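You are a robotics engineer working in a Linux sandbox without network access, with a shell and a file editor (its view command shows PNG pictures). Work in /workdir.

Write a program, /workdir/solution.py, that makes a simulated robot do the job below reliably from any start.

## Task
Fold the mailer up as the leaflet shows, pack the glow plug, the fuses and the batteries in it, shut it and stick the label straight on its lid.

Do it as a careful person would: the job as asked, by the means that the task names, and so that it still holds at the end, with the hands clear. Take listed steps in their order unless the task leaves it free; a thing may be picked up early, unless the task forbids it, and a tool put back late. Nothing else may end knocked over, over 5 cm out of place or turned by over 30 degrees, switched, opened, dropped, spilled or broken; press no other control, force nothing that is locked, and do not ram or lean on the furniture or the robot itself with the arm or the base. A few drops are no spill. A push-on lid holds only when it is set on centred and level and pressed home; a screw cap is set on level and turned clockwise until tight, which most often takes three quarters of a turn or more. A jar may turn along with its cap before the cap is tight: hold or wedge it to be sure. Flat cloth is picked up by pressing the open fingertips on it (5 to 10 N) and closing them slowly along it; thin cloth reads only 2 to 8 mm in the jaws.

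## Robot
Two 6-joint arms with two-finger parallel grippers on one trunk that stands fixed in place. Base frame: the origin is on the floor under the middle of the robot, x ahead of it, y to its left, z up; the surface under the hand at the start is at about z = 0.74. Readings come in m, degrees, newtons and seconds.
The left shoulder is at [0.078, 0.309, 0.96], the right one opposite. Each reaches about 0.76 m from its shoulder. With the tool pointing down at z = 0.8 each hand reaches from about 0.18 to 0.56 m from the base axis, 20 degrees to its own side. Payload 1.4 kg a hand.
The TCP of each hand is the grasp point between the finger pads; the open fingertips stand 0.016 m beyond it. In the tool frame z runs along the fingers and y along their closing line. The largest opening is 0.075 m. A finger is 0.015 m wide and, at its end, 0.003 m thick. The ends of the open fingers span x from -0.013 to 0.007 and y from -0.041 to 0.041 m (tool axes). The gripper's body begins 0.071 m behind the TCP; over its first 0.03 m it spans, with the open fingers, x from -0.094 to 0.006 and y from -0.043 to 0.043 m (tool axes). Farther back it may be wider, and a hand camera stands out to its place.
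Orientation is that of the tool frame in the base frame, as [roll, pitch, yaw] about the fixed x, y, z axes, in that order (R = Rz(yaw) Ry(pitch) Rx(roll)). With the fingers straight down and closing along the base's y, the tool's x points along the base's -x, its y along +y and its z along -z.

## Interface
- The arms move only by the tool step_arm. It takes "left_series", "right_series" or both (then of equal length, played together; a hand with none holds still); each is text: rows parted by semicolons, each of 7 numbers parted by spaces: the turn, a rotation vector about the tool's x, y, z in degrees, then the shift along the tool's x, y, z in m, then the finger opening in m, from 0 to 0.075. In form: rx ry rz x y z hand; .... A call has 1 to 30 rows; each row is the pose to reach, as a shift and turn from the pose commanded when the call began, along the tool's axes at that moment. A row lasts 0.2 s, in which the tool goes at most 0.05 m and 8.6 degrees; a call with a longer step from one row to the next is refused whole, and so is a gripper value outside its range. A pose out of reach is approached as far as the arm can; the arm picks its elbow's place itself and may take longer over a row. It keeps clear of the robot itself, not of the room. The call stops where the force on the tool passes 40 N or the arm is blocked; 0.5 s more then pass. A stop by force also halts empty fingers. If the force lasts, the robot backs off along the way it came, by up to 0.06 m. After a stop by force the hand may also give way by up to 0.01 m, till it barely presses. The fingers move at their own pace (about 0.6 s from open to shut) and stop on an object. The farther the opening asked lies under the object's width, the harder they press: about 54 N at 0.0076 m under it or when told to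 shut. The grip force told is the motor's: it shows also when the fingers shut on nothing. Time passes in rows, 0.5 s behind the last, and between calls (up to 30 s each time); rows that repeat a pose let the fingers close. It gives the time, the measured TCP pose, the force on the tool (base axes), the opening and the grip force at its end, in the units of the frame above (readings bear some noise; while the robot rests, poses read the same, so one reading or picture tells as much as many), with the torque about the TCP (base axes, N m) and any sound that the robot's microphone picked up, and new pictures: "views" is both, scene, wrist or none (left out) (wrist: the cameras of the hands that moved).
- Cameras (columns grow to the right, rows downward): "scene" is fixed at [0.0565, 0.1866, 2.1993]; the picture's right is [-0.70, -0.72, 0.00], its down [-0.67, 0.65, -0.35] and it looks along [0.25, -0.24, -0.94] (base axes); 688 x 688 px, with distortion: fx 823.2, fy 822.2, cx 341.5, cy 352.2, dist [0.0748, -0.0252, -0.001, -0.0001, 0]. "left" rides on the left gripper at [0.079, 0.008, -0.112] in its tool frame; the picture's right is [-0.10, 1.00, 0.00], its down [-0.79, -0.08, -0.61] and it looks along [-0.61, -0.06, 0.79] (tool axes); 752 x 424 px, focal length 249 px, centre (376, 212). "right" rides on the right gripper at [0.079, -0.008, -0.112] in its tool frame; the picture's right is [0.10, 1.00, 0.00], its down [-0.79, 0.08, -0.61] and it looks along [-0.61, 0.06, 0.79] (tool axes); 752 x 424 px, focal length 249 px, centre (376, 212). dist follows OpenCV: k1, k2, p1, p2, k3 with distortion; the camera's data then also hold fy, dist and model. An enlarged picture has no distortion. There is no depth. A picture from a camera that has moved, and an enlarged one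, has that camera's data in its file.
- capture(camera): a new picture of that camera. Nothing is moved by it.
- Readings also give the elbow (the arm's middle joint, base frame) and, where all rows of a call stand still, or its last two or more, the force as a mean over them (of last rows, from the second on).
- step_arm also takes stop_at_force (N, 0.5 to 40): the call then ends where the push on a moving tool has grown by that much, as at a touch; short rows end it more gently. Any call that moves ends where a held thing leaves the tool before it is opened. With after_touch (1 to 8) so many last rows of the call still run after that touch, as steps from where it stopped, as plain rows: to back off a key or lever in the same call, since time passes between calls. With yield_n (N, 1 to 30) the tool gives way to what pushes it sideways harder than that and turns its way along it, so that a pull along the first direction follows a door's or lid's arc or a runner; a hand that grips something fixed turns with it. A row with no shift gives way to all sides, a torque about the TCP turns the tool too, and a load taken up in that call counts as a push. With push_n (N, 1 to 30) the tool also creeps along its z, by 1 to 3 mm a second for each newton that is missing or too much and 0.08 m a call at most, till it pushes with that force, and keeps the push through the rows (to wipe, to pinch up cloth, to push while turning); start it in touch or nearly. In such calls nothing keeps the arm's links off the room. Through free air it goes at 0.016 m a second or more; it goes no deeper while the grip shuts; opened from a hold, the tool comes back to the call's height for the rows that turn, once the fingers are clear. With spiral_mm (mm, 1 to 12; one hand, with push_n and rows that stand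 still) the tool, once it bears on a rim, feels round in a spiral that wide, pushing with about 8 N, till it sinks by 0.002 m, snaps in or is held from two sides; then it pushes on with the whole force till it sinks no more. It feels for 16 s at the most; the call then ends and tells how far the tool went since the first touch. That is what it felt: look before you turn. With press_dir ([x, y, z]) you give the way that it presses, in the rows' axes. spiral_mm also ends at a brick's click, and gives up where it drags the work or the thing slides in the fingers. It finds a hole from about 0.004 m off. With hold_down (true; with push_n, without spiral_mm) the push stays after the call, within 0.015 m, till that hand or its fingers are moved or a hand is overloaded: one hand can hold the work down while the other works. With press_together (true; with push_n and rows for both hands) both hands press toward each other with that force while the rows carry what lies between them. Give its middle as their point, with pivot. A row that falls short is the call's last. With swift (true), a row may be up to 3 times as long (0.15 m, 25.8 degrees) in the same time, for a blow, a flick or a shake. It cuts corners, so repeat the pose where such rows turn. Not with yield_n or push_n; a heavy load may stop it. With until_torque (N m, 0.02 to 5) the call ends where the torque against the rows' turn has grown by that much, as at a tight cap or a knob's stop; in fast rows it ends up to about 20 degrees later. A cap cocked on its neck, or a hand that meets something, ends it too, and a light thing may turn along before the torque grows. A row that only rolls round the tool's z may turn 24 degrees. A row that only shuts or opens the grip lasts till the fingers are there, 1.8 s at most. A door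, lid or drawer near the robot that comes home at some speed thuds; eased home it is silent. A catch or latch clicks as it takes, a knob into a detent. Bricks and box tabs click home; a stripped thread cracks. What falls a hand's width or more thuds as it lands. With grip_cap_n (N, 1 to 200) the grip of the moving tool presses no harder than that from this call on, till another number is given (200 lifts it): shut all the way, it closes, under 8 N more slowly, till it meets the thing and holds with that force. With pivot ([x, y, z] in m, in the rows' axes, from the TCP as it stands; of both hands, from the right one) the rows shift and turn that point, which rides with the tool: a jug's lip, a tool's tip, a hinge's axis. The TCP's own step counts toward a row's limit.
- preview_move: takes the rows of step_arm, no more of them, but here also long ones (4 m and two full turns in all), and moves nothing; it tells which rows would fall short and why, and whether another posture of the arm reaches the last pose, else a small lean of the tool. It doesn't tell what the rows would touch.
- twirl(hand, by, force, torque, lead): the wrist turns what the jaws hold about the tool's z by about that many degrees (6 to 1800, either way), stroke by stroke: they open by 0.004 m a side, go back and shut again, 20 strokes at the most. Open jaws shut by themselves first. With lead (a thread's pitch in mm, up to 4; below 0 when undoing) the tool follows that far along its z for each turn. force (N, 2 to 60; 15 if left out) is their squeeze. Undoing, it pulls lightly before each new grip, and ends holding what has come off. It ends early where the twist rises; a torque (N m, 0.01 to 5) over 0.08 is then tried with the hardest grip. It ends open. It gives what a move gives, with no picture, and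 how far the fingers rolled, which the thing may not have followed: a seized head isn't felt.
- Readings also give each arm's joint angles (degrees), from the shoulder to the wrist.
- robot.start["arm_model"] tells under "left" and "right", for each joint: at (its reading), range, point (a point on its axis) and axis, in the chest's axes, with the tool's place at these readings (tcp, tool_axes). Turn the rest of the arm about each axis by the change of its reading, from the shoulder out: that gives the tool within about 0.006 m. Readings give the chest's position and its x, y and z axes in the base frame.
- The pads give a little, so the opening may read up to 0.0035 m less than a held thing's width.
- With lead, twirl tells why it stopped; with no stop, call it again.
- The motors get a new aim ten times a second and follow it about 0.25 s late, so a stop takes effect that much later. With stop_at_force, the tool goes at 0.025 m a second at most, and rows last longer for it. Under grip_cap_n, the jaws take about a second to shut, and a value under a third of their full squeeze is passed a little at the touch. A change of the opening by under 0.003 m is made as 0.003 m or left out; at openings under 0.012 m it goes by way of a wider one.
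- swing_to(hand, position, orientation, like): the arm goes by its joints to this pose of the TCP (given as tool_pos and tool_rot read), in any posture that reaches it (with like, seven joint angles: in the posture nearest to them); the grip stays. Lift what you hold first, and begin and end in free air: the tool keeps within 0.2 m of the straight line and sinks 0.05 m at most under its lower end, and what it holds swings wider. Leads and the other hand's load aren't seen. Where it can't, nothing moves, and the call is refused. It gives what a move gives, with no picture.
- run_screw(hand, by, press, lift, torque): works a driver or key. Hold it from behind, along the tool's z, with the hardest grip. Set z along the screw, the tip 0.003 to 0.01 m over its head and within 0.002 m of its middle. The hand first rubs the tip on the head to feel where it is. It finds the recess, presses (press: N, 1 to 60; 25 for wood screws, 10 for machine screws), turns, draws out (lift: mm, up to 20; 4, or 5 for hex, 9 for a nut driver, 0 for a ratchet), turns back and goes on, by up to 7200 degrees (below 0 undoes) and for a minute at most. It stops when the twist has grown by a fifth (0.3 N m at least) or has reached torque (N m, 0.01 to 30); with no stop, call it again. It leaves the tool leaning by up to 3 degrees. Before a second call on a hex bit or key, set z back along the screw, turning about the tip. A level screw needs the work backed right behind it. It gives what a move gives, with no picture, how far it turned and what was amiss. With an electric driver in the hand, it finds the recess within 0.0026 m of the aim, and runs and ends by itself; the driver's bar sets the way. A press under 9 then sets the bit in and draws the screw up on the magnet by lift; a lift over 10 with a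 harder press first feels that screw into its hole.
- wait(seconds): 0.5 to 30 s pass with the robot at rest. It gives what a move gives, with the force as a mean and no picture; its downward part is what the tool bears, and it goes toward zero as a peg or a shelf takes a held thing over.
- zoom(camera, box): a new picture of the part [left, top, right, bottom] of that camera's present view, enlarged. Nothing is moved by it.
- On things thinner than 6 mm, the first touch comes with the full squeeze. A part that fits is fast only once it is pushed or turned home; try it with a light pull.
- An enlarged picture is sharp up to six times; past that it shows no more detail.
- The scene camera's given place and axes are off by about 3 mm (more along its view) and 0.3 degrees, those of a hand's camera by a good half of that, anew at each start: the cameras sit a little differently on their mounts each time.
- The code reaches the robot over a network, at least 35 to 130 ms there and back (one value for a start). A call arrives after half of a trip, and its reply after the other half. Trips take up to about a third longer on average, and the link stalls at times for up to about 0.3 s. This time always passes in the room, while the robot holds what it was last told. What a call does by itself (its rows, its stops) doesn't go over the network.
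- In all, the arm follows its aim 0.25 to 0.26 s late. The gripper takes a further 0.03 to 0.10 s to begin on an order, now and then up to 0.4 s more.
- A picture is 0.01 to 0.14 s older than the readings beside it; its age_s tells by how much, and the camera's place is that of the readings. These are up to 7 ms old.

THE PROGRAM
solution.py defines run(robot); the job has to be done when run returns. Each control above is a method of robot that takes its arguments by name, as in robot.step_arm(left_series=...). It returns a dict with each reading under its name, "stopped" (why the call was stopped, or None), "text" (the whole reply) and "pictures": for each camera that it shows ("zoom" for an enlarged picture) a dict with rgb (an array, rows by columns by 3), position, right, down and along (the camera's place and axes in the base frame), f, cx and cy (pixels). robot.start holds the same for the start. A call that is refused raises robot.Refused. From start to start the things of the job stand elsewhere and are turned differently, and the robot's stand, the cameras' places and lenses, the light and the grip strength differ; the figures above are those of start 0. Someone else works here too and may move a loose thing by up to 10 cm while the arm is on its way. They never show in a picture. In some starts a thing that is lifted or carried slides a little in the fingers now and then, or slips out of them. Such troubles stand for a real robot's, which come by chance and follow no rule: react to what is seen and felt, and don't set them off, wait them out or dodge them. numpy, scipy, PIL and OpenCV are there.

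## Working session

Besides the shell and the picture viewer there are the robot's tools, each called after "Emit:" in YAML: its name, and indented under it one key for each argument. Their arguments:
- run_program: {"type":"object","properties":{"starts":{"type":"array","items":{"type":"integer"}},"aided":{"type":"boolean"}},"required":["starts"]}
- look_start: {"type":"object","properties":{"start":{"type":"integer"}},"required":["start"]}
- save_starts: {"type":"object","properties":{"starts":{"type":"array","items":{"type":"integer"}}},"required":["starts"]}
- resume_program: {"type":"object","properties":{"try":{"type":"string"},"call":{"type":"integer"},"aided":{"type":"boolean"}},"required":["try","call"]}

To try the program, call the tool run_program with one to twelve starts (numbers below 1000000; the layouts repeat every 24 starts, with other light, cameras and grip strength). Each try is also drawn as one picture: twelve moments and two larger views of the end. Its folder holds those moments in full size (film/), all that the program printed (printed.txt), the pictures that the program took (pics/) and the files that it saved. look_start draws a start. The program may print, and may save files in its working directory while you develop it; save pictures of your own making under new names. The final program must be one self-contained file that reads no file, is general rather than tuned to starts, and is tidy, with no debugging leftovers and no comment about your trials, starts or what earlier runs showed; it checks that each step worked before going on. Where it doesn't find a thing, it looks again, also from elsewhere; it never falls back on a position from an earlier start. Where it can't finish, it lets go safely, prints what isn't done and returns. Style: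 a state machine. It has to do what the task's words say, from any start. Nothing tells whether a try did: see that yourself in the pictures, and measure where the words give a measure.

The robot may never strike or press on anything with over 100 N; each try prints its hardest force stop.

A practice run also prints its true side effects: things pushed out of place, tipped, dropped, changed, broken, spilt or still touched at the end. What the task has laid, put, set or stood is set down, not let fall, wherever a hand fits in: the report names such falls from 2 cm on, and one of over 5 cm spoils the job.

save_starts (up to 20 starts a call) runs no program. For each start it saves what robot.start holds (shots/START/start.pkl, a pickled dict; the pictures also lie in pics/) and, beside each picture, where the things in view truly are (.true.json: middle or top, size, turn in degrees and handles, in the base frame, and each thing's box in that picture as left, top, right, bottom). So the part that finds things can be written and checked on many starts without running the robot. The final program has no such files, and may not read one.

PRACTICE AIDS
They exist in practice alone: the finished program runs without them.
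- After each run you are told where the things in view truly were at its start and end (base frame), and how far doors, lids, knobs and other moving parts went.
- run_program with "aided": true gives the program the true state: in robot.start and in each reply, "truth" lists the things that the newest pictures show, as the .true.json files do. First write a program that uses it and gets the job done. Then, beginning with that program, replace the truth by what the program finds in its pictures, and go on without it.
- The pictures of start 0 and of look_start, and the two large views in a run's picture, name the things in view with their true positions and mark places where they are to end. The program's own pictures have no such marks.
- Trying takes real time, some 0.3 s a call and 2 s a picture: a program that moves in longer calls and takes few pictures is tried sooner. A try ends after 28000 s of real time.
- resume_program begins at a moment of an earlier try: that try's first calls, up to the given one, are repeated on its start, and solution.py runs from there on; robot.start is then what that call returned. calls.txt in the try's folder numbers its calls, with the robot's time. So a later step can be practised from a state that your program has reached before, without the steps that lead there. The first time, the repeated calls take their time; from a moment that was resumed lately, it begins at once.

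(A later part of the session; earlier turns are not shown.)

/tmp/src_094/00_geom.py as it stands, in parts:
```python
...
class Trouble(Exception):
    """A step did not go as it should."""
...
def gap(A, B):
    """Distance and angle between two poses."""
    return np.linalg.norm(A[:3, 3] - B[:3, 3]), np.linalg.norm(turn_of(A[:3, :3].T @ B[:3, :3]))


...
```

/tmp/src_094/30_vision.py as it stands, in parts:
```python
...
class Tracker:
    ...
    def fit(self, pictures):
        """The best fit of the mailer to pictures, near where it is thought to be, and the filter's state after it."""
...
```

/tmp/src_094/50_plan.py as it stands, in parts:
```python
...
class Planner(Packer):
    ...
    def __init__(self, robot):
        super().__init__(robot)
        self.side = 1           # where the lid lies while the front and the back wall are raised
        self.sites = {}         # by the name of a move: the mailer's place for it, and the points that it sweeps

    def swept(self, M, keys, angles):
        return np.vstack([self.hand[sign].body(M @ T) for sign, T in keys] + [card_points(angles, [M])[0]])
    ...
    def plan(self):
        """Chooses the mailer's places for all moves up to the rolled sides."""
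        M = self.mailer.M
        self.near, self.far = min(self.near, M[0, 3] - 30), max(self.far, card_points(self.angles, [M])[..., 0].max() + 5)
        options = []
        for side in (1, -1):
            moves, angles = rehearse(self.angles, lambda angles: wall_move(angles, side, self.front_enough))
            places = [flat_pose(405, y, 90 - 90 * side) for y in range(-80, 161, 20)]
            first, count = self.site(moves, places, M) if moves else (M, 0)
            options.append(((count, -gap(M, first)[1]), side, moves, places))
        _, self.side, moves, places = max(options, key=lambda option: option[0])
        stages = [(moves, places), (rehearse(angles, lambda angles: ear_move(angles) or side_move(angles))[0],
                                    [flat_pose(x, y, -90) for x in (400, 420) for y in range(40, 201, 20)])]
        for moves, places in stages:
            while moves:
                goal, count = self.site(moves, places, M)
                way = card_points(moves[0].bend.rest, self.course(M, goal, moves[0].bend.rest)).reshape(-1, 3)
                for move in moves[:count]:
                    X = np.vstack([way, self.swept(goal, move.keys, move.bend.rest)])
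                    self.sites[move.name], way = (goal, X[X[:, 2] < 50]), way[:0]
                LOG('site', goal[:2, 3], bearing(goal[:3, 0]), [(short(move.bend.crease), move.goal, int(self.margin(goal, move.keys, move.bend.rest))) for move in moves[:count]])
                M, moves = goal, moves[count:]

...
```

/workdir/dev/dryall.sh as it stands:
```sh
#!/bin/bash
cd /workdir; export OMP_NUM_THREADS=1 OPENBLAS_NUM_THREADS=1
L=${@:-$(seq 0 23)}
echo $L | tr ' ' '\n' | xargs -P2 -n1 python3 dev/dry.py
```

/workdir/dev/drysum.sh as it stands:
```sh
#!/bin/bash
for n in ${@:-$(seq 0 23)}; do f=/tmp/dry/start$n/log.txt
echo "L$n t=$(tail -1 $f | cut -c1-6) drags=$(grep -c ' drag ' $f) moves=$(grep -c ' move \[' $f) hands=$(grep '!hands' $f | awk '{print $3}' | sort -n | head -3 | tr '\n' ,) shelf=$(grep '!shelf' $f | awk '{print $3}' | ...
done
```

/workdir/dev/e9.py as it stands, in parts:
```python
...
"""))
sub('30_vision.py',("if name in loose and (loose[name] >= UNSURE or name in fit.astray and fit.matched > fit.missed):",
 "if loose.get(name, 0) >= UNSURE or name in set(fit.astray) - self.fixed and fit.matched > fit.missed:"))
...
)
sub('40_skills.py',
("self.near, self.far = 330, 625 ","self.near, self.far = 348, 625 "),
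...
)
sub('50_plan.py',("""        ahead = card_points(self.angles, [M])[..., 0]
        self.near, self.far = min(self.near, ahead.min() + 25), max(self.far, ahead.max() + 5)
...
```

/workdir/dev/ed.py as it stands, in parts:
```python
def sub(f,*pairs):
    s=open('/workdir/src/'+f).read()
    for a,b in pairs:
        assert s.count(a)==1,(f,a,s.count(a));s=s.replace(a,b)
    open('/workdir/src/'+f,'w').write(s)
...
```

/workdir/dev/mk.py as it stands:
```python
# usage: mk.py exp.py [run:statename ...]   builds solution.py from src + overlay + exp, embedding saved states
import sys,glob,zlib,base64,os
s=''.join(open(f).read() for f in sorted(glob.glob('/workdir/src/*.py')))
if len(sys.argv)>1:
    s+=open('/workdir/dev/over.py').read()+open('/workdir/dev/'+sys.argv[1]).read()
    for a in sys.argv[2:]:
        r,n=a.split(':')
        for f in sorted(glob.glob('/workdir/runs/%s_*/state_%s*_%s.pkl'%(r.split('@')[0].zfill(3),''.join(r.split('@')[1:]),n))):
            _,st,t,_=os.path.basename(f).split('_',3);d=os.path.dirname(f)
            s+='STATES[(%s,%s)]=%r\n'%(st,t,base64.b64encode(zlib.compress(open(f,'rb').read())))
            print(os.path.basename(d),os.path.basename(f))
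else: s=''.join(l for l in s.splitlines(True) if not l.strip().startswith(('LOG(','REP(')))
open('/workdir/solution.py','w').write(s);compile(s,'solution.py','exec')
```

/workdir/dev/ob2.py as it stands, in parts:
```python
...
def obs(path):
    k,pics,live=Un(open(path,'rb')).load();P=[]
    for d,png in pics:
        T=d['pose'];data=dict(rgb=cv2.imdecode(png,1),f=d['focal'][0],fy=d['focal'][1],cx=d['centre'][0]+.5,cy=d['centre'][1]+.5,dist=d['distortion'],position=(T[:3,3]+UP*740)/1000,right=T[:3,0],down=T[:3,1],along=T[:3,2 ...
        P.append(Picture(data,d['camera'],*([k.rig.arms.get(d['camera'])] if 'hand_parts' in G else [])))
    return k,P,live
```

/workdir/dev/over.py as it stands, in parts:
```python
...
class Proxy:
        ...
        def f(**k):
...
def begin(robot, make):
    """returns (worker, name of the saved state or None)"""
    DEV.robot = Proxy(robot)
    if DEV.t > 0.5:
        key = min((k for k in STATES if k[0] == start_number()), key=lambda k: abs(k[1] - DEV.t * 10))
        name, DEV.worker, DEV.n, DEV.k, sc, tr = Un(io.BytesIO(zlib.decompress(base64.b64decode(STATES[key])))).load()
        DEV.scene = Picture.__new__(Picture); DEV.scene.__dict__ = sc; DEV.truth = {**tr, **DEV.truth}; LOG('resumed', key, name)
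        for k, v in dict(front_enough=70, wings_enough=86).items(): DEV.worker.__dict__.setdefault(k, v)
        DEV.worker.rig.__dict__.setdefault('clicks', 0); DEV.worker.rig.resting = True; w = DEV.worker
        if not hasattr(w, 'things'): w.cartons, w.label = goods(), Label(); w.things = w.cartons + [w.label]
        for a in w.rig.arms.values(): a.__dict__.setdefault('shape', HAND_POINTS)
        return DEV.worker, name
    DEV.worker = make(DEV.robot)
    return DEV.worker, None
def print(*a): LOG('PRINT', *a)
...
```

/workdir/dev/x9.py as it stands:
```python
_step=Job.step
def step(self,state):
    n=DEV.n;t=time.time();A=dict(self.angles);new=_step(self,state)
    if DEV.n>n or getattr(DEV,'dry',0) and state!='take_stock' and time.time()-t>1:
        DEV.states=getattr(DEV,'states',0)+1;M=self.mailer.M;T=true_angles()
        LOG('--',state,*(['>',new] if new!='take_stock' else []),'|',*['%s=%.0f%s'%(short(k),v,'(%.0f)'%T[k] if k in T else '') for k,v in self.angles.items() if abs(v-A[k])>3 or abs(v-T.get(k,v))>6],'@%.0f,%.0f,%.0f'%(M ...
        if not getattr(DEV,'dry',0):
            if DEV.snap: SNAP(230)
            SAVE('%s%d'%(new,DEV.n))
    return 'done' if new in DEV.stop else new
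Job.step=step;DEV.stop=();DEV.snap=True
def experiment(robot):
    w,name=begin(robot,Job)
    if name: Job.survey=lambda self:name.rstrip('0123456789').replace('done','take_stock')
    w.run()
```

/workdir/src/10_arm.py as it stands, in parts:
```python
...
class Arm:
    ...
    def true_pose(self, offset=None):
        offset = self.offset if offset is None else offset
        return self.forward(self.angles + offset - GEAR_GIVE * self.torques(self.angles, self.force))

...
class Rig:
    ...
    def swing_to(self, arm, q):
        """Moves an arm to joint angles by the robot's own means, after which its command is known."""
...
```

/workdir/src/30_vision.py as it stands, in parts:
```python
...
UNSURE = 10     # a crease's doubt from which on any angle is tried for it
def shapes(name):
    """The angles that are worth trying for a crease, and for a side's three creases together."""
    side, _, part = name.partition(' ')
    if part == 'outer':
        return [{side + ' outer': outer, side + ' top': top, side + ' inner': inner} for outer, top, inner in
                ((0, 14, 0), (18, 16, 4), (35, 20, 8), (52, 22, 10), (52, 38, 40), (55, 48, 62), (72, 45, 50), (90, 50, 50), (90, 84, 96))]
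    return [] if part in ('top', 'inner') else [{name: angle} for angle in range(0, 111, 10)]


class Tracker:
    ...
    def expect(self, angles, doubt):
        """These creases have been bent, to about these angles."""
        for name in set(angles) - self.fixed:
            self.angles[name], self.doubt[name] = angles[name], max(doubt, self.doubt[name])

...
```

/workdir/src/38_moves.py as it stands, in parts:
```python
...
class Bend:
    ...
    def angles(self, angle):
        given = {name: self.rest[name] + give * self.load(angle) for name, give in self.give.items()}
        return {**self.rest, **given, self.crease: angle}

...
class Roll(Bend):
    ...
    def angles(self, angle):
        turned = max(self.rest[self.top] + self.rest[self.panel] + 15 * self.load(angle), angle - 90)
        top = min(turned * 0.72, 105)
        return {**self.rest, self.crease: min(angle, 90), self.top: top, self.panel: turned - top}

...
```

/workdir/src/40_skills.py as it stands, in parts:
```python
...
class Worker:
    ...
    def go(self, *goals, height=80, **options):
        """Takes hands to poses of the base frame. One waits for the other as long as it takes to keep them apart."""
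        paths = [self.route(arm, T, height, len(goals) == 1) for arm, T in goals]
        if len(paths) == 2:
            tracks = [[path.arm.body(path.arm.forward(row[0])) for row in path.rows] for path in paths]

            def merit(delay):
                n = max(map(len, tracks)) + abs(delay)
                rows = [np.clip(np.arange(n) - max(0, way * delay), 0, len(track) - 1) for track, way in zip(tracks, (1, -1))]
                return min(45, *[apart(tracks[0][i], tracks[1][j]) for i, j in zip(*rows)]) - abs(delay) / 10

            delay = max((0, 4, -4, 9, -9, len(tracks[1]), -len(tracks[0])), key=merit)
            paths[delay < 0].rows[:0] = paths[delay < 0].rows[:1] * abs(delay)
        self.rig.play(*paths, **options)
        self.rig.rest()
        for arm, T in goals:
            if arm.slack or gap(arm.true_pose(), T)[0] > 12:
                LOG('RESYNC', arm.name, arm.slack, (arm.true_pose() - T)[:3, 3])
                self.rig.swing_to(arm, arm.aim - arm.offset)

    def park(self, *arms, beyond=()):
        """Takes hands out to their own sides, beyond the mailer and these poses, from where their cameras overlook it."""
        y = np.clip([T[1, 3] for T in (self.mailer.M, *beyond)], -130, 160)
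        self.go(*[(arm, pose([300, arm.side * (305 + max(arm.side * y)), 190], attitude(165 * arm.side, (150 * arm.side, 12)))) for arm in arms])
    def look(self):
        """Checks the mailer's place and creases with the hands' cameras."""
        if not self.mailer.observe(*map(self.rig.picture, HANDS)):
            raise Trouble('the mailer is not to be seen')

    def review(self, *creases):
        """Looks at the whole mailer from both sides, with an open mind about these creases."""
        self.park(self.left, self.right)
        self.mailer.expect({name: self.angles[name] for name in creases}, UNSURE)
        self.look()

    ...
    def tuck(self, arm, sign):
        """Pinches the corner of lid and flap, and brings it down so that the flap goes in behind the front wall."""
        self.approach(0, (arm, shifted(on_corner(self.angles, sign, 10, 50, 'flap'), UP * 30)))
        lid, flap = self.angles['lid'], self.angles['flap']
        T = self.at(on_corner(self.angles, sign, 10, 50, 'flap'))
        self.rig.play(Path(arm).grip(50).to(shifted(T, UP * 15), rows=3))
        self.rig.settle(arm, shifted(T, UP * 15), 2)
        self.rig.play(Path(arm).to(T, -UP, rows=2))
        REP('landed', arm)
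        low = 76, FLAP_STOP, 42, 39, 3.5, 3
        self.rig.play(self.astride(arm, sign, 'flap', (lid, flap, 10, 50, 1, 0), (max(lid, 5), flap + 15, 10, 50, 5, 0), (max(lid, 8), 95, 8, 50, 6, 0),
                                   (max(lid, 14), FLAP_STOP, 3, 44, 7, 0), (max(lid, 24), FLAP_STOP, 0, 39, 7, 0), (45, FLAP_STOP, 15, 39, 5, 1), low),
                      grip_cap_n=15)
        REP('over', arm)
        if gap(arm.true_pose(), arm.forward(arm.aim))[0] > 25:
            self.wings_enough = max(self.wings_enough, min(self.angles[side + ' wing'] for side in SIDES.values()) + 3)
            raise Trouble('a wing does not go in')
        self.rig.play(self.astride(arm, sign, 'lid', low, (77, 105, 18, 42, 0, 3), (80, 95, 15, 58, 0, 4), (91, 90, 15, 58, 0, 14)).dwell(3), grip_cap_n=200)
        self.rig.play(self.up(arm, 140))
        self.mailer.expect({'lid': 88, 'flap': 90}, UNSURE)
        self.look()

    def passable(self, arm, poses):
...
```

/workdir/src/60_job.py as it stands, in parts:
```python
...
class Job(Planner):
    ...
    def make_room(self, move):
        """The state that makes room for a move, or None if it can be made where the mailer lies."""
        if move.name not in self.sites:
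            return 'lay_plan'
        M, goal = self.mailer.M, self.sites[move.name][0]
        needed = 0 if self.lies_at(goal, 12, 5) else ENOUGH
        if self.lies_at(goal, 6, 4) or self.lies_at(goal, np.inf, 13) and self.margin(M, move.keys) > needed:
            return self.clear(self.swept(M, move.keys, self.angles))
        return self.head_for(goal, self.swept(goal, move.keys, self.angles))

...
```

```bash
cd /workdir; cat dev/ob2.py; python3 - <<'E'
import sys; sys.path.insert(0,'dev')
from ed import *
sub('30_vision.py',('''    """The angles that are worth trying for a crease, and for a side's three creases together."""''','''    """The angles that are worth trying for a crease, for a side's three creases together, and for the lid with its flap."""'''),
('''    return [] if part in ('top', 'inner') else [{name: angle} for angle in range(0, 111, 10)]''',
'''    ajar = [{'lid': angle, 'flap': 58} for angle in range(20, 71, 10) if name == 'lid']
    return [] if part in ('top', 'inner') else [{name: angle} for angle in range(0, 111, 10)] + ajar'''))
sub('40_skills.py',('''                self.rig.swing_to(arm, arm.aim - arm.offset)
''','''                self.rig.swing_to(arm, arm.aim - arm.offset)
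            if gap(arm.true_pose(), T)[0] > 15 and arm.aim[2] < 40 and arm.low[2] < 34:
                arm.low[2] += 6
                raise Trouble('the %s arm does not stretch so far' % arm.name)
'''),
('''        self.mailer.expect({'lid': 88, 'flap': 90}, UNSURE)
        self.look()
''','''        self.mailer.expect({'lid': 88, 'flap': 90}, UNSURE)
        self.review()
'''))
sub('50_plan.py',('''and the points that it sweeps
''','''and the points that it sweeps
        self.stretch = None     # how far the elbows were thought to stretch when these places were chosen
'''),
('''        M = self.mailer.M
        self.near, self.far = min(''','''        M, self.stretch = self.mailer.M, (self.left.low[2], self.right.low[2])
        self.near, self.far = min('''))
sub('60_job.py',('''        if move.name not in self.sites:''','''        if move.name not in self.sites or self.stretch != (self.left.low[2], self.right.low[2]):'''))
E
sed -i 's/dict(front_enough=70, wings_enough=86)/dict(front_enough=70, wings_enough=86, stretch=(22, 22))/' dev/over.py; ls runs/100_start95/obs runs/099_start94/obs
```

```text
# obs(path) -> tracker, pictures, live truth, with the present src
import glob,io,pickle,os,sys,time,numpy as np,cv2
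G={};src=''.join(open(f).read() for f in sorted(glob.glob(os.environ.get('SRC','/workdir/src')+'/*.py')))+open('/workdir/dev/over.py').read()
exec(compile(src,'all','exec'),G);DEV=G['DEV'];DEV.robot=None;DEV.log=open('/dev/null','w')
globals().update({k:v for k,v in G.items() if k not in('print','__builtins__')})
def obs(path):
    k,pics,live=Un(open(path,'rb')).load();P=[]
    for d,png in pics:
        T=d['pose'];data=dict(rgb=cv2.imdecode(png,1),f=d['focal'][0],fy=d['focal'][1],cx=d['centre'][0]+.5,cy=d['centre'][1]+.5,dist=d['distortion'],position=(T[:3,3]+UP*740)/1000,right=T[:3,0],down=T[:3,1],along=T[:3,2])
        P.append(Picture(data,d['camera'],*([k.rig.arms.get(d['camera'])] if 'hand_parts' in G else [])))
    return k,P,live
runs/099_start94/obs:
083.pkl
084.pkl

runs/100_start95/obs:
073.pkl
074.pkl
```

```bash
cd /workdir; cat > /tmp/t.py <<'E'
import sys; sys.path.insert(0,'/workdir/dev')
from ob2 import *
for p in ('runs/099_start94/obs/084.pkl','runs/100_start95/obs/074.pkl','runs/101_start95/obs/074.pkl','runs/102_start94/obs/084.pkl'):
    k,P,live=obs(p); t=time.time(); f,x,_=k.fit(P)
    print(p,f.matched,f.missed,{n:round(f.angles[n]) for n in('lid','flap')},[live.get('mailer '+n,{}).get('now') for n in('lid','tuck flap')],x[24:27],time.time()-t)
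E
python3 /tmp/t.py
```

```text
runs/099_start94/obs/084.pkl 406 21 {'lid': 50, 'flap': 57} [48.0, 57.6] [437.4   2.3 -89.3] 2.5520102977752686
runs/100_start95/obs/074.pkl 372 42 {'lid': 50, 'flap': 58} [48.1, 57.2] [429.2   0.2 -88.9] 2.4603464603424072
runs/101_start95/obs/074.pkl 368 39 {'lid': 89, 'flap': 87} [91.5, 88.0] [426.9  -3.6 -89.9] 2.5438339710235596
runs/102_start94/obs/084.pkl 440 47 {'lid': 92, 'flap': 84} [91.5, 88.0] [435.8   0.9 -89.3] 2.6967124938964844
```

```bash
cd /workdir; dev/dryall.sh 3 7 >/dev/null 2>&1; dev/drysum.sh 3 7; python3 dev/mk.py x9.py; cp -r src /tmp/src_104
```

```text
L3 t=641.4  drags=1 moves=7 hands=12,17,19, shelf= 
L7 t=666.6  drags=2 moves=8 hands=16,22, shelf= 
```

Emit:
run_program:
  starts: [101,102,103,104,105,106,107,108]
  aided: true

```text
start 101: the program ran to its end; ended at 1353 s after 946 calls; force stops 0; side effects: none; picture: runs/104_start101/film.png
truly, at the start (base frame, m): mailer middle [0.384, -0.03, 0.741], turned -87.0 degrees; glow plug middle [0.316, 0.297, 0.749], turned -17.0 degrees; mailer inside top [0.388, -0.03, 0.743], turned -87.0 degrees; fuses middle [0.569, 0.198, 0.748], turned -48.0 degrees; batteries middle [0.426, 0.321, 0.748], turned -30.0 degrees; label middle [0.497, -0.377, 0.815], turned -55.0 degrees; mailer left inner wall middle [0.373, 0.156, 0.741], turned to 0.0 degrees (shut 90.0, open 0.0); mailer left wall top middle [0.375, 0.125, 0.741], turned to 0.0 degrees (shut 90.0, open 0.0); mailer left outer wall middle [0.377, 0.092, 0.741], turned to -0.0 degrees (shut 90.0, open 0.0); mailer left front ear middle [0.293, 0.08, 0.741], turned to -0.0 degrees (shut 90.0, open 0.0); mailer front wall middle [0.298, -0.035, 0.741], turned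 to 0.0 degrees (shut 90.0, open 0.0); mailer left back ear middle [0.461, 0.089, 0.741], turned to 0.0 degrees (shut 90.0, open 0.0); mailer right front ear middle [0.306, -0.149, 0.741], turned to -0.0 degrees (shut 90.0, open 0.0); mailer right outer wall middle [0.391, -0.152, 0.741], turned to -0.0 degrees (shut 90.0, open 0.0); mailer right wall top middle [0.392, -0.185, 0.741], turned to 0.0 degrees (shut 90.0, open 0.0); mailer left lid wing middle [0.548, 0.083, 0.741], turned to 0.0 degrees (shut 90.0, open 0.0)
truly, at the end (base frame, m): mailer middle [0.416, -0.045, 0.741], turned -86.0 degrees; label middle [0.423, -0.064, 0.799], turned -85.0 degrees; mailer left wall top middle [0.41, 0.045, 0.8], turned to 87.0 degrees (shut 90.0, open 0.0); mailer right wall top middle [0.422, -0.135, 0.8], turned to 81.0 degrees (shut 90.0, open 0.0); label feeder middle [0.531, -0.354, 0.777], turned -55.0 degrees; mailer right front ear middle [0.39, -0.137, 0.769], turned to 89.5 degrees (shut 90.0, open 0.0); mailer left front ear middle [0.378, 0.042, 0.769], turned to 89.5 degrees (shut 90.0, open 0.0); mailer left outer wall middle [0.41, 0.048, 0.771], turned to 89.5 degrees (shut 90.0, open 0.0); mailer right outer wall middle [0.422, -0.139, 0.771], turned to 89.6 degrees (shut 90.0, open 0.0); mailer left inner wall middle [0.41, 0.041, 0.771], turned to 92.3 degrees (shut 90.0, open 0.0); mailer right inner wall middle [0.422, -0.132, 0.772], turned to 98.2 degrees (shut 90.0, open 0.0); mailer left lid wing middle [0.411, 0.033, 0.776], turned to 100.0 degrees (shut 90.0, open 0.0); mailer right lid wing middle [0.422, -0.124, 0.776], turned to 99.0 degrees (shut 90.0, open 0.0); mailer front wall middle [0.359, -0.049, 0.77], turned to 89.5 degrees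 (shut 90.0, open 0.0); mailer tuck flap middle [0.362, -0.049, 0.769], turned to 88.1 degrees (shut 90.0, open 0.0); mailer lid middle [0.417, -0.045, 0.797], turned to 91.5 degrees (shut 90.0, open 0.0)
truly, parts that move: mailer left inner wall turns from 90 (shut) to 0 (open) degrees: 0 at the start, -1.6 to 109.7 on the way, 92.3 at the end; mailer left wall top turns from 90 (shut) to 0 (open) degrees: 0 at the start, 0 to 98.3 on the way, 87 at the end; mailer left outer wall turns from 90 (shut) to 0 (open) degrees: -0 at the start, -0 to 90.5 on the way, 89.5 at the end; mailer left front ear turns from 90 (shut) to 0 (open) degrees: -0 at the start, -3.6 to 169.8 on the way, 89.5 at the end; mailer front wall turns from 90 (shut) to 0 (open) degrees: 0 at the start, 0 to 136.4 on the way, 89.5 at the end; mailer left back ear turns from 90 (shut) to 0 (open) degrees: 0 at the start, 0 to 146.5 on the way, 89.5 at the end; mailer right front ear turns from 90 (shut) to 0 (open) degrees: -0 at the start, -3.6 to 142.4 on the way, 89.5 at the end; mailer right outer wall turns from 90 (shut) to 0 (open) degrees: -0 at the start, -0 to 90.5 on the way, 89.6 at the end

start 102: the program ran to its end; ended at 1300 s after 898 calls; force stops 0; side effects: none; picture: runs/104_start102/film.png
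truly, at the start (base frame, m): mailer middle [0.42, 0.133, 0.741], turned -82.0 degrees; glow plug middle [0.54, 0.469, 0.749], turned 23.0 degrees; mailer inside top [0.424, 0.134, 0.743], turned -82.0 degrees; fuses middle [0.516, 0.375, 0.748], turned -113.0 degrees; batteries middle [0.414, 0.4, 0.748], turned -17.0 degrees; label middle [0.397, -0.261, 0.815], turned -102.0 degrees; mailer right front ear middle [0.352, 0.008, 0.741], turned to -0.0 degrees (shut 90.0, open 0.0); mailer front wall middle [0.336, 0.122, 0.741], turned to 0.0 degrees (shut 90.0, open 0.0); mailer right outer wall middle [0.437, 0.012, 0.741], turned to -0.0 degrees (shut 90.0, open 0.0); mailer right wall top middle [0.441, -0.02, 0.741], turned to 0.0 degrees (shut 90.0, open 0.0); mailer right inner wall middle [0.446, -0.052, 0.741], turned to 0.0 degrees (shut 90.0, open 0.0); mailer left inner wall middle [0.395, 0.318, 0.741], turned to 0.0 degrees (shut 90.0, open 0.0); mailer left wall top middle [0.399, 0.287, 0.741], turned to 0.0 degrees (shut 90.0, open 0.0); mailer left front ear middle [0.321, 0.235, 0.741], turned to -0.0 degrees (shut 90.0, open 0.0); mailer left outer wall middle [0.403, 0.255, 0.741], turned to -0.0 degrees (shut 90.0, open 0.0); mailer right back ear middle [0.519, 0.031, 0.741], turned to 0.0 degrees (shut 90.0, open 0.0)
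truly, at the end (base frame, m): label middle [0.438, -0.264, 0.816], turned -99.0 degrees; label feeder middle [0.438, -0.27, 0.777], turned -102.0 degrees; mailer left wall top middle [0.44, 0.088, 0.799], turned to 92.4 degrees (shut 90.0, open 0.0); mailer right wall top middle [0.441, -0.093, 0.8], turned to 78.8 degrees (shut 90.0, open 0.0); mailer right front ear middle [0.409, -0.093, 0.77], turned to 89.5 degrees (shut 90.0, open 0.0); mailer left outer wall middle [0.44, 0.091, 0.771], turned to 89.5 degrees (shut 90.0, open 0.0); mailer right outer wall middle [0.441, -0.096, 0.771], turned to 89.6 degrees (shut 90.0, open 0.0); mailer left inner wall middle [0.44, 0.084, 0.771], turned to 86.9 degrees (shut 90.0, open 0.0); mailer right inner wall middle [0.441, -0.089, 0.772], turned to 100.4 degrees (shut 90.0, open 0.0); mailer right lid wing middle [0.442, -0.084, 0.776], turned to 91.2 degrees (shut 90.0, open 0.0); mailer front wall middle [0.384, -0.003, 0.77], turned to 89.2 degrees (shut 90.0, open 0.0); mailer tuck flap middle [0.387, -0.003, 0.769], turned to 88.0 degrees (shut 90.0, open 0.0); mailer lid middle [0.441, -0.002, 0.797], turned to 91.5 degrees (shut 90.0, open 0.0); mailer back wall middle [0.497, -0.002, 0.771], turned to 90.9 degrees (shut 90.0, open 0.0)
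truly, parts that move: mailer right front ear turns from 90 (shut) to 0 (open) degrees: -0 at the start, -1.8 to 155.8 on the way, 89.5 at the end; mailer front wall turns from 90 (shut) to 0 (open) degrees: 0 at the start, 0 to 135.4 on the way, 89.2 at the end; mailer right outer wall turns from 90 (shut) to 0 (open) degrees: -0 at the start, -0 to 90.6 on the way, 89.6 at the end; mailer right wall top turns from 90 (shut) to 0 (open) degrees: 0 at the start, 0 to 99.7 on the way, 78.8 at the end; mailer right inner wall turns from 90 (shut) to 0 (open) degrees: 0 at the start, -1.6 to 112.2 on the way, 100.4 at the end; mailer left inner wall turns from 90 (shut) to 0 (open) degrees: 0 at the start, -1.5 to 108.4 on the way, 86.9 at the end; mailer left wall top turns from 90 (shut) to 0 (open) degrees: 0 at the start, 0 to 99.5 on the way, 92.4 at the end; mailer left front ear turns from 90 (shut) to 0 (open) degrees: -0 at the start, -1.8 to 163.3 on the way, 89.5 at the end

start 103: the program ran to its end; ended at 1535 s after 1070 calls; force stops 1, the hardest at 40 N; side effects: none; picture: runs/104_start103/film.png
truly, at the start (base frame, m): mailer middle [0.54, 0.047, 0.741], turned 91.0 degrees; glow plug middle [0.742, 0.394, 0.749], turned 34.0 degrees; mailer inside top [0.536, 0.047, 0.743], turned 91.0 degrees; fuses middle [0.532, 0.533, 0.748], turned -133.0 degrees; batteries middle [0.464, 0.328, 0.748], turned -53.0 degrees; label middle [0.489, -0.276, 0.815], turned -121.0 degrees; mailer left lid wing middle [0.372, -0.059, 0.741], turned to 0.0 degrees (shut 90.0, open 0.0); mailer tuck flap middle [0.291, 0.043, 0.741], turned to -0.0 degrees (shut 90.0, open 0.0); mailer lid middle [0.371, 0.045, 0.741], turned to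 -0.0 degrees (shut 90.0, open 0.0); mailer left back ear middle [0.458, -0.069, 0.741], turned to 0.0 degrees (shut 90.0, open 0.0); mailer back wall middle [0.455, 0.046, 0.741], turned to -0.0 degrees (shut 90.0, open 0.0); mailer right lid wing middle [0.368, 0.148, 0.741], turned to 0.0 degrees (shut 90.0, open 0.0); mailer left outer wall middle [0.542, -0.075, 0.741], turned to -0.0 degrees (shut 90.0, open 0.0); mailer left wall top middle [0.543, -0.107, 0.741], turned to 0.0 degrees (shut 90.0, open 0.0); mailer left inner wall middle [0.543, -0.139, 0.741], turned to 0.0 degrees (shut 90.0, open 0.0); mailer right back ear middle [0.454, 0.161, 0.741], turned to 0.0 degrees (shut 90.0, open 0.0)
truly, at the end (base frame, m): mailer middle [0.436, -0.001, 0.741], turned -93.0 degrees; label middle [0.448, -0.013, 0.802], turned -94.0 degrees; label feeder middle [0.524, -0.297, 0.777], turned -121.0 degrees; mailer right wall top middle [0.431, -0.091, 0.8], turned to 79.8 degrees (shut 90.0, open 0.0); mailer left wall top middle [0.441, 0.089, 0.799], turned to 92.8 degrees (shut 90.0, open 0.0); mailer left front ear middle [0.408, 0.091, 0.77], turned to 89.5 degrees (shut 90.0, open 0.0); mailer right front ear middle [0.399, -0.089, 0.77], turned to 89.5 degrees (shut 90.0, open 0.0); mailer right outer wall middle [0.431, -0.094, 0.771], turned to 89.6 degrees (shut 90.0, open 0.0); mailer left outer wall middle [0.441, 0.093, 0.771], turned to 89.5 degrees (shut 90.0, open 0.0); mailer right inner wall middle [0.432, -0.087, 0.772], turned to 99.3 degrees (shut 90.0, open 0.0); mailer right lid wing middle [0.433, -0.079, 0.78], turned to 99.8 degrees (shut 90.0, open 0.0); mailer left inner wall middle [0.44, 0.085, 0.771], turned to 86.4 degrees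 (shut 90.0, open 0.0); mailer left lid wing middle [0.441, 0.077, 0.78], turned to 99.7 degrees (shut 90.0, open 0.0); mailer tuck flap middle [0.383, 0.002, 0.776], turned to 89.7 degrees (shut 90.0, open 0.0); mailer front wall middle [0.379, 0.002, 0.77], turned to 88.8 degrees (shut 90.0, open 0.0); mailer lid middle [0.438, -0.001, 0.801], turned to 89.5 degrees (shut 90.0, open 0.0)
truly, parts that move: mailer left lid wing turns from 90 (shut) to 0 (open) degrees: 0 at the start, 0 to 172 on the way, 99.7 at the end; mailer tuck flap turns from 90 (shut) to 0 (open) degrees: -0 at the start, -0 to 113.9 on the way, 89.7 at the end; mailer lid turns from 90 (shut) to 0 (open) degrees: -0 at the start, -9.9 to 91.5 on the way, 89.5 at the end; mailer left back ear turns from 90 (shut) to 0 (open) degrees: 0 at the start, 0 to 143.8 on the way, 89.5 at the end; mailer back wall turns from 90 (shut) to 0 (open) degrees: -0 at the start, -0 to 131 on the way, 89.4 at the end; mailer right lid wing turns from 90 (shut) to 0 (open) degrees: 0 at the start, -0.4 to 172 on the way, 99.8 at the end; mailer left outer wall turns from 90 (shut) to 0 (open) degrees: -0 at the start, -0.2 to 90.5 on the way, 89.5 at the end; mailer left wall top turns from 90 (shut) to 0 (open) degrees: 0 at the start, 0 to 99.5 on the way, 92.8 at the end

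start 104: the program ran to its end; ended at 541 s after 362 calls; force stops 0; side effects: none; picture: runs/104_start104/film.png
truly, at the start (base frame, m): mailer middle [0.489, 0.07, 0.741], turned -57.0 degrees; glow plug middle [0.306, 0.317, 0.749], turned 172.0 degrees; mailer inside top [0.493, 0.072, 0.743], turned -57.0 degrees; fuses middle [0.286, 0.387, 0.748], turned 160.0 degrees; batteries middle [0.539, 0.416, 0.748], turned 125.0 degrees; label middle [0.512, -0.274, 0.815], turned -52.0 degrees; mailer left inner wall middle [0.387, 0.226, 0.741], turned to 0.0 degrees (shut 90.0, open 0.0); mailer left wall top middle [0.405, 0.199, 0.741], turned to 0.0 degrees (shut 90.0, open 0.0); mailer left front ear middle [0.356, 0.12, 0.741], turned to -0.0 degrees (shut 90.0, open 0.0); mailer left outer wall middle [0.422, 0.172, 0.741], turned to -0.0 degrees (shut 90.0, open 0.0); mailer left back ear middle [0.497, 0.212, 0.741], turned to 0.0 degrees (shut 90.0, open 0.0); label feeder middle [0.544, -0.249, 0.777], turned -52.0 degrees; mailer front wall middle [0.418, 0.023, 0.741], turned to 0.0 degrees (shut 90.0, open 0.0); mailer left lid wing middle [0.576, 0.249, 0.741], turned to 0.0 degrees (shut 90.0, open 0.0); mailer back wall middle [0.561, 0.116, 0.741], turned to -0.0 degrees (shut 90.0, open 0.0); mailer right front ear middle [0.482, -0.073, 0.741], turned to -0.0 degrees (shut 90.0, open 0.0)
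truly, at the end (base frame, m): mailer middle [0.432, 0.1, 0.741], turned -91.0 degrees; glow plug middle [0.321, 0.494, 0.749], turned 180.0 degrees; mailer inside top [0.436, 0.1, 0.743], turned -91.0 degrees; fuses middle [0.292, 0.526, 0.748], turned 179.0 degrees; batteries middle [0.539, 0.416, 0.748], turned 125.0 degrees; label middle [0.512, -0.274, 0.815], turned -52.0 degrees; mailer left front ear middle [0.366, 0.215, 0.767], turned to -0.8 degrees (shut 90.0, open 0.0); mailer right inner wall middle [0.429, -0.087, 0.742], turned to 0.0 degrees (shut 90.0, open 0.0); mailer left inner wall middle [0.434, 0.286, 0.742], turned to -0.0 degrees (shut 90.0, open 0.0); mailer left wall top middle [0.434, 0.254, 0.742], turned to -0.0 degrees (shut 90.0, open 0.0); mailer right wall top middle [0.43, -0.055, 0.742], turned to 0.0 degrees (shut 90.0, open 0.0); mailer right front ear middle [0.386, 0.009, 0.777], turned to 86.3 degrees (shut 90.0, open 0.0); label feeder middle [0.544, -0.249, 0.777], turned -52.0 degrees; mailer left outer wall middle [0.433, 0.222, 0.742], turned to 0.1 degrees (shut 90.0, open 0.0); mailer right outer wall middle [0.43, -0.023, 0.742], turned to 0.1 degrees (shut 90.0, open 0.0); mailer right back ear middle [0.48, 0.005, 0.778], turned to 80.1 degrees (shut 90.0, open 0.0)
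truly, parts that move: mailer left inner wall turns from 90 (shut) to 0 (open) degrees: 0 at the start, 0 to 0 on the way, -0 at the end; mailer left wall top turns from 90 (shut) to 0 (open) degrees: 0 at the start, 0 to 0 on the way, -0 at the end; mailer left front ear turns from 90 (shut) to 0 (open) degrees: -0 at the start, -8.5 to -0 on the way, -0.8 at the end; mailer left outer wall turns from 90 (shut) to 0 (open) degrees: -0 at the start, -0 to 0.1 on the way, 0.1 at the end; mailer left back ear turns from 90 (shut) to 0 (open) degrees: 0 at the start, 0 to 0 on the way, -0 at the end; mailer front wall turns from 90 (shut) to 0 (open) degrees: 0 at the start, 0 to 138.9 on the way, 67.3 at the end; mailer left lid wing turns from 90 (shut) to 0 (open) degrees: 0 at the start, 0 to 0.1 on the way, 0.1 at the end; mailer back wall turns from 90 (shut) to 0 (open) degrees: -0 at the start, -0.1 to 133.8 on the way, 58.5 at the end

start 105: the program ran to its end; ended at 1310 s after 925 calls; force stops 0; side effects: none; picture: runs/104_start105/film.png
truly, at the start (base frame, m): mailer middle [0.466, 0.059, 0.741], turned -142.0 degrees; glow plug middle [0.559, 0.439, 0.749], turned 87.0 degrees; mailer inside top [0.468, 0.056, 0.743], turned -142.0 degrees; fuses middle [0.54, 0.306, 0.748], turned -128.0 degrees; batteries middle [0.387, 0.372, 0.748], turned 42.0 degrees; label middle [0.485, -0.282, 0.815], turned -83.0 degrees; mailer front wall middle [0.413, 0.126, 0.741], turned to 0.0 degrees (shut 90.0, open 0.0); mailer right inner wall middle [0.319, -0.057, 0.741], turned to 0.0 degrees (shut 90.0, open 0.0); mailer right wall top middle [0.344, -0.037, 0.741], turned to 0.0 degrees (shut 90.0, open 0.0); mailer left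 front ear middle [0.503, 0.197, 0.741], turned to -0.0 degrees (shut 90.0, open 0.0); mailer right outer wall middle [0.37, -0.017, 0.741], turned to -0.0 degrees (shut 90.0, open 0.0); mailer right front ear middle [0.323, 0.054, 0.741], turned to -0.0 degrees (shut 90.0, open 0.0); mailer right back ear middle [0.428, -0.078, 0.741], turned to 0.0 degrees (shut 90.0, open 0.0); mailer left outer wall middle [0.561, 0.135, 0.741], turned to -0.0 degrees (shut 90.0, open 0.0); mailer left wall top middle [0.587, 0.156, 0.741], turned to 0.0 degrees (shut 90.0, open 0.0); mailer right lid wing middle [0.491, -0.138, 0.741], turned to 0.0 degrees (shut 90.0, open 0.0)
truly, at the end (base frame, m): mailer middle [0.419, 0.004, 0.741], turned -92.0 degrees; label middle [0.425, -0.007, 0.8], turned -92.0 degrees; mailer left wall top middle [0.421, 0.094, 0.799], turned to 92.6 degrees (shut 90.0, open 0.0); label feeder middle [0.526, -0.277, 0.777], turned -83.0 degrees; mailer right wall top middle [0.416, -0.087, 0.8], turned to 82.0 degrees (shut 90.0, open 0.0); mailer left front ear middle [0.389, 0.094, 0.77], turned to 89.5 degrees (shut 90.0, open 0.0); mailer right front ear middle [0.384, -0.086, 0.77], turned to 89.5 degrees (shut 90.0, open 0.0); mailer left outer wall middle [0.421, 0.097, 0.771], turned to 89.5 degrees (shut 90.0, open 0.0); mailer right outer wall middle [0.416, -0.09, 0.771], turned to 89.6 degrees (shut 90.0, open 0.0); mailer left inner wall middle [0.421, 0.09, 0.771], turned to 86.7 degrees (shut 90.0, open 0.0); mailer right inner wall middle [0.416, -0.083, 0.772], turned to 97.2 degrees (shut 90.0, open 0.0); mailer left lid wing middle [0.422, 0.082, 0.777], turned to 99.9 degrees (shut 90.0, open 0.0); mailer right lid wing middle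 [0.418, -0.075, 0.777], turned to 99.5 degrees (shut 90.0, open 0.0); mailer front wall middle [0.362, 0.005, 0.77], turned to 89.1 degrees (shut 90.0, open 0.0); mailer tuck flap middle [0.365, 0.005, 0.77], turned to 88.0 degrees (shut 90.0, open 0.0); mailer lid middle [0.42, 0.003, 0.798], turned to 91.5 degrees (shut 90.0, open 0.0)
truly, parts that move: mailer front wall turns from 90 (shut) to 0 (open) degrees: 0 at the start, 0 to 137.8 on the way, 89.1 at the end; mailer right inner wall turns from 90 (shut) to 0 (open) degrees: 0 at the start, -1 to 110.6 on the way, 97.2 at the end; mailer right wall top turns from 90 (shut) to 0 (open) degrees: 0 at the start, 0 to 99.3 on the way, 82 at the end; mailer left front ear turns from 90 (shut) to 0 (open) degrees: -0 at the start, -6.1 to 169.7 on the way, 89.5 at the end; mailer right outer wall turns from 90 (shut) to 0 (open) degrees: -0 at the start, -0 to 90.5 on the way, 89.6 at the end; mailer right front ear turns from 90 (shut) to 0 (open) degrees: -0 at the start, -6.1 to 142.1 on the way, 89.5 at the end; mailer right back ear turns from 90 (shut) to 0 (open) degrees: 0 at the start, 0 to 142.5 on the way, 89.5 at the end; mailer left outer wall turns from 90 (shut) to 0 (open) degrees: -0 at the start, -0.1 to 90.5 on the way, 89.5 at the end

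start 106: the program ran to its end; ended at 1304 s after 909 calls; force stops 0; side effects: none; picture: runs/104_start106/film.png
truly, at the start (base frame, m): mailer middle [0.536, 0.057, 0.741], turned 133.0 degrees; glow plug middle [0.309, 0.243, 0.749], turned 146.0 degrees; mailer inside top [0.533, 0.054, 0.743], turned 133.0 degrees; fuses middle [0.671, 0.287, 0.748], turned 74.0 degrees; batteries middle [0.519, 0.287, 0.748], turned 74.0 degrees; label middle [0.327, -0.368, 0.815], turned -99.0 degrees; mailer right inner wall middle [0.408, 0.194, 0.741], turned to 0.0 degrees (shut 90.0, open 0.0); mailer tuck flap middle [0.353, -0.113, 0.741], turned to -0.0 degrees (shut 90.0, open 0.0); mailer right wall top middle [0.43, 0.17, 0.741], turned to 0.0 degrees (shut 90.0, open 0.0); mailer right lid wing middle [0.341, 0.016, 0.741], turned to 0.0 degrees (shut 90.0, open 0.0); mailer right outer wall middle [0.452, 0.147, 0.741], turned to -0.0 degrees (shut 90.0, open 0.0); mailer right back ear middle [0.396, 0.084, 0.741], turned to 0.0 degrees (shut 90.0, open 0.0); mailer lid middle [0.412, -0.058, 0.741], turned to -0.0 degrees (shut 90.0, open 0.0); mailer right front ear middle [0.519, 0.199, 0.741], turned to -0.0 degrees (shut 90.0, open 0.0); mailer back wall middle [0.473, -0.001, 0.741], turned to -0.0 degrees (shut 90.0, open 0.0); mailer left lid wing middle [0.482, -0.135, 0.741], turned to 0.0 degrees (shut 90.0, open 0.0)
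truly, at the end (base frame, m): mailer middle [0.319, -0.054, 0.741], turned -30.0 degrees; glow plug middle [0.302, -0.074, 0.752], turned -32.0 degrees; mailer inside top [0.321, -0.05, 0.743], turned -30.0 degrees; fuses middle [0.569, 0.257, 0.748], turned 74.0 degrees; batteries middle [0.351, -0.056, 0.751], turned 60.0 degrees; label middle [0.327, -0.368, 0.815], turned -99.0 degrees; label feeder middle [0.368, -0.375, 0.777], turned -99.0 degrees; mailer left lid wing middle [0.256, 0.046, 0.855], turned to 0.5 degrees (shut 90.0, open 0.0); mailer tuck flap middle [0.341, -0.014, 0.932], turned to 26.3 degrees (shut 90.0, open 0.0); mailer lid middle [0.346, -0.005, 0.854], turned to -1.3 degrees (shut 90.0, open 0.0); mailer right front ear middle [0.381, -0.126, 0.769], turned to 89.5 degrees (shut 90.0, open 0.0); mailer left wall top middle [0.24, -0.009, 0.8], turned to 79.7 degrees (shut 90.0, open 0.0); mailer right wall top middle [0.397, -0.098, 0.8], turned to 80.7 degrees (shut 90.0, open 0.0); mailer front wall middle [0.291, -0.103, 0.77], turned to 89.9 degrees (shut 90.0, open 0.0); mailer back wall middle [0.346, -0.005, 0.771], turned to 90.7 degrees (shut 90.0, open 0.0); mailer left outer wall middle [0.237, -0.007, 0.771], turned to 89.6 degrees (shut 90.0, open 0.0)
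truly, parts that move: mailer right inner wall turns from 90 (shut) to 0 (open) degrees: 0 at the start, -1.1 to 105.5 on the way, 98.5 at the end; mailer tuck flap turns from 90 (shut) to 0 (open) degrees: -0 at the start, -0 to 57.9 on the way, 26.3 at the end; mailer right wall top turns from 90 (shut) to 0 (open) degrees: 0 at the start, -0.1 to 99.1 on the way, 80.7 at the end; mailer right lid wing turns from 90 (shut) to 0 (open) degrees: 0 at the start, 0 to 0.1 on the way, 0 at the end; mailer right outer wall turns from 90 (shut) to 0 (open) degrees: -0 at the start, -0 to 90.6 on the way, 89.6 at the end; mailer right back ear turns from 90 (shut) to 0 (open) degrees: 0 at the start, -0.1 to 146.6 on the way, 89.5 at the end; mailer lid turns from 90 (shut) to 0 (open) degrees: -0 at the start, -1.5 to 13.3 on the way, -1.3 at the end; mailer right front ear turns from 90 (shut) to 0 (open) degrees: -0 at the start, -8.3 to 164.7 on the way, 89.5 at the end

start 107: the program ran to its end; ended at 1486 s after 1070 calls; force stops 1, the hardest at 40 N; side effects: none; picture: runs/104_start107/film.png
truly, at the start (base frame, m): mailer middle [0.456, 0.106, 0.741], turned -151.0 degrees; glow plug middle [0.379, 0.293, 0.749], turned 85.0 degrees; mailer inside top [0.458, 0.103, 0.743], turned -151.0 degrees; fuses middle [0.295, 0.378, 0.748], turned 121.0 degrees; batteries middle [0.543, 0.336, 0.748], turned 151.0 degrees; label middle [0.394, -0.347, 0.815], turned -105.0 degrees; mailer right inner wall middle [0.293, 0.016, 0.741], turned to 0.0 degrees (shut 90.0, open 0.0); mailer right wall top middle [0.321, 0.032, 0.741], turned to 0.0 degrees (shut 90.0, open 0.0); mailer right outer wall middle [0.349, 0.047, 0.741],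 turned to -0.0 degrees (shut 90.0, open 0.0); mailer right back ear middle [0.396, -0.023, 0.741], turned to 0.0 degrees (shut 90.0, open 0.0); mailer right front ear middle [0.315, 0.125, 0.741], turned to -0.0 degrees (shut 90.0, open 0.0); mailer right lid wing middle [0.448, -0.093, 0.741], turned to 0.0 degrees (shut 90.0, open 0.0); mailer front wall middle [0.415, 0.181, 0.741], turned to 0.0 degrees (shut 90.0, open 0.0); mailer back wall middle [0.498, 0.031, 0.741], turned to -0.0 degrees (shut 90.0, open 0.0); mailer lid middle [0.538, -0.042, 0.741], turned to -0.0 degrees (shut 90.0, open 0.0); mailer left front ear middle [0.516, 0.235, 0.741], turned to -0.0 degrees (shut 90.0, open 0.0)
truly, at the end (base frame, m): mailer middle [0.437, -0.021, 0.741], turned -91.0 degrees; label middle [0.444, -0.034, 0.799], turned -96.0 degrees; label feeder middle [0.433, -0.357, 0.777], turned -105.0 degrees; mailer left wall top middle [0.439, 0.07, 0.8], turned to 85.9 degrees (shut 90.0, open 0.0); mailer right wall top middle [0.435, -0.111, 0.8], turned to 80.3 degrees (shut 90.0, open 0.0); mailer left front ear middle [0.408, 0.07, 0.769], turned to 89.5 degrees (shut 90.0, open 0.0); mailer right front ear middle [0.403, -0.11, 0.769], turned to 89.5 degrees (shut 90.0, open 0.0); mailer left outer wall middle [0.44, 0.073, 0.771], turned to 89.5 degrees (shut 90.0, open 0.0); mailer right outer wall middle [0.435, -0.114, 0.771], turned to 89.6 degrees (shut 90.0, open 0.0); mailer left inner wall middle [0.439, 0.066, 0.771], turned to 93.3 degrees (shut 90.0, open 0.0); mailer left lid wing middle [0.44, 0.058, 0.776], turned to 100.1 degrees (shut 90.0, open 0.0); mailer right inner wall middle [0.435, -0.107, 0.772], turned to 98.9 degrees (shut 90.0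, open 0.0); mailer right lid wing middle [0.436, -0.099, 0.776], turned to 99.1 degrees (shut 90.0, open 0.0); mailer front wall middle [0.38, -0.019, 0.77], turned to 89.5 degrees (shut 90.0, open 0.0); mailer tuck flap middle [0.383, -0.019, 0.769], turned to 88.0 degrees (shut 90.0, open 0.0); mailer lid middle [0.438, -0.021, 0.797], turned to 91.5 degrees (shut 90.0, open 0.0)
truly, parts that move: mailer right inner wall turns from 90 (shut) to 0 (open) degrees: 0 at the start, -0.5 to 110.7 on the way, 98.9 at the end; mailer right wall top turns from 90 (shut) to 0 (open) degrees: 0 at the start, 0 to 99.1 on the way, 80.3 at the end; mailer right outer wall turns from 90 (shut) to 0 (open) degrees: -0 at the start, -0 to 91 on the way, 89.6 at the end; mailer right back ear turns from 90 (shut) to 0 (open) degrees: 0 at the start, -0.3 to 141 on the way, 89.5 at the end; mailer right front ear turns from 90 (shut) to 0 (open) degrees: -0 at the start, -11.1 to 157.2 on the way, 89.5 at the end; mailer right lid wing turns from 90 (shut) to 0 (open) degrees: 0 at the start, 0 to 171.8 on the way, 99.1 at the end; mailer front wall turns from 90 (shut) to 0 (open) degrees: 0 at the start, 0 to 140.1 on the way, 89.5 at the end; mailer back wall turns from 90 (shut) to 0 (open) degrees: -0 at the start, -0 to 134.2 on the way, 90.9 at the end

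start 108: the program ran to its end; ended at 1276 s after 928 calls; force stops 0; side effects: none; picture: runs/104_start108/film.png
truly, at the start (base frame, m): mailer middle [0.432, -0.073, 0.741], turned -100.0 degrees; glow plug middle [0.395, 0.226, 0.749], turned -69.0 degrees; mailer inside top [0.436, -0.073, 0.743], turned -100.0 degrees; fuses middle [0.611, 0.074, 0.748], turned 6.0 degrees; batteries middle [0.515, 0.366, 0.748], turned -48.0 degrees; label middle [0.461, -0.472, 0.815], turned -72.0 degrees; label feeder middle [0.5, -0.46, 0.777], turned -72.0 degrees; mailer right inner wall middle [0.401, -0.257, 0.741], turned to 0.0 degrees (shut 90.0, open 0.0); mailer right wall top middle [0.406, -0.225, 0.741], turned to 0.0 degrees (shut 90.0, open 0.0); mailer right front ear middle [0.33, -0.172, 0.741], turned to -0.0 degrees (shut 90.0, open 0.0); mailer right outer wall middle [0.412, -0.193, 0.741], turned to -0.0 degrees (shut 90.0, open 0.0)
truly, at the end (base frame, m): mailer middle [0.407, -0.096, 0.741], turned -94.0 degrees; label middle [0.417, -0.114, 0.8], turned -94.0 degrees; mailer right wall top middle [0.401, -0.186, 0.8], turned to 82.3 degrees (shut 90.0, open 0.0); mailer left wall top middle [0.412, -0.006, 0.799], turned to 92.8 degrees (shut 90.0, open 0.0); label feeder middle [0.5, -0.46, 0.777], turned -72.0 degrees; mailer right front ear middle [0.369, -0.184, 0.77], turned to 89.5 degrees (shut 90.0, open 0.0); mailer left front ear middle [0.38, -0.004, 0.77], turned to 89.5 degrees (shut 90.0, open 0.0); mailer right outer wall middle [0.401, -0.189, 0.771], turned to 89.6 degrees (shut 90.0, open 0.0); mailer right inner wall middle [0.401, -0.182, 0.772], turned to 96.9 degrees (shut 90.0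, open 0.0); mailer left outer wall middle [0.413, -0.002, 0.771], turned to 89.5 degrees (shut 90.0, open 0.0); mailer right lid wing middle [0.403, -0.174, 0.777], turned to 99.0 degrees (shut 90.0, open 0.0); mailer left inner wall middle [0.412, -0.01, 0.771], turned to 86.5 degrees (shut 90.0, open 0.0); mailer left lid wing middle [0.413, -0.018, 0.777], turned to 99.6 degrees (shut 90.0, open 0.0); mailer front wall middle [0.35, -0.092, 0.77], turned to 89.1 degrees (shut 90.0, open 0.0); mailer tuck flap middle [0.353, -0.092, 0.771], turned to 88.2 degrees (shut 90.0, open 0.0); mailer lid middle [0.408, -0.096, 0.798], turned to 91.3 degrees (shut 90.0, open 0.0)
truly, parts that move: mailer right inner wall turns from 90 (shut) to 0 (open) degrees: 0 at the start, -0.8 to 107 on the way, 96.9 at the end; mailer right wall top turns from 90 (shut) to 0 (open) degrees: 0 at the start, 0 to 99.6 on the way, 82.3 at the end; mailer right front ear turns from 90 (shut) to 0 (open) degrees: -0 at the start, -6.3 to 157.6 on the way, 89.5 at the end; mailer right outer wall turns from 90 (shut) to 0 (open) degrees: -0 at the start, -0 to 90.5 on the way, 89.6 at the end; mailer right back ear turns from 90 (shut) to 0 (open) degrees: 0 at the start, 0 to 138.9 on the way, 89.5 at the end; mailer front wall turns from 90 (shut) to 0 (open) degrees: 0 at the start, 0 to 137.9 on the way, 89.1 at the end; mailer back wall turns from 90 (shut) to 0 (open) degrees: -0 at the start, -0 to 134 on the way, 90.2 at the end; mailer right lid wing turns from 90 (shut) to 0 (open) degrees: 0 at the start, 0 to 171.8 on the way, 99 at the end
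```

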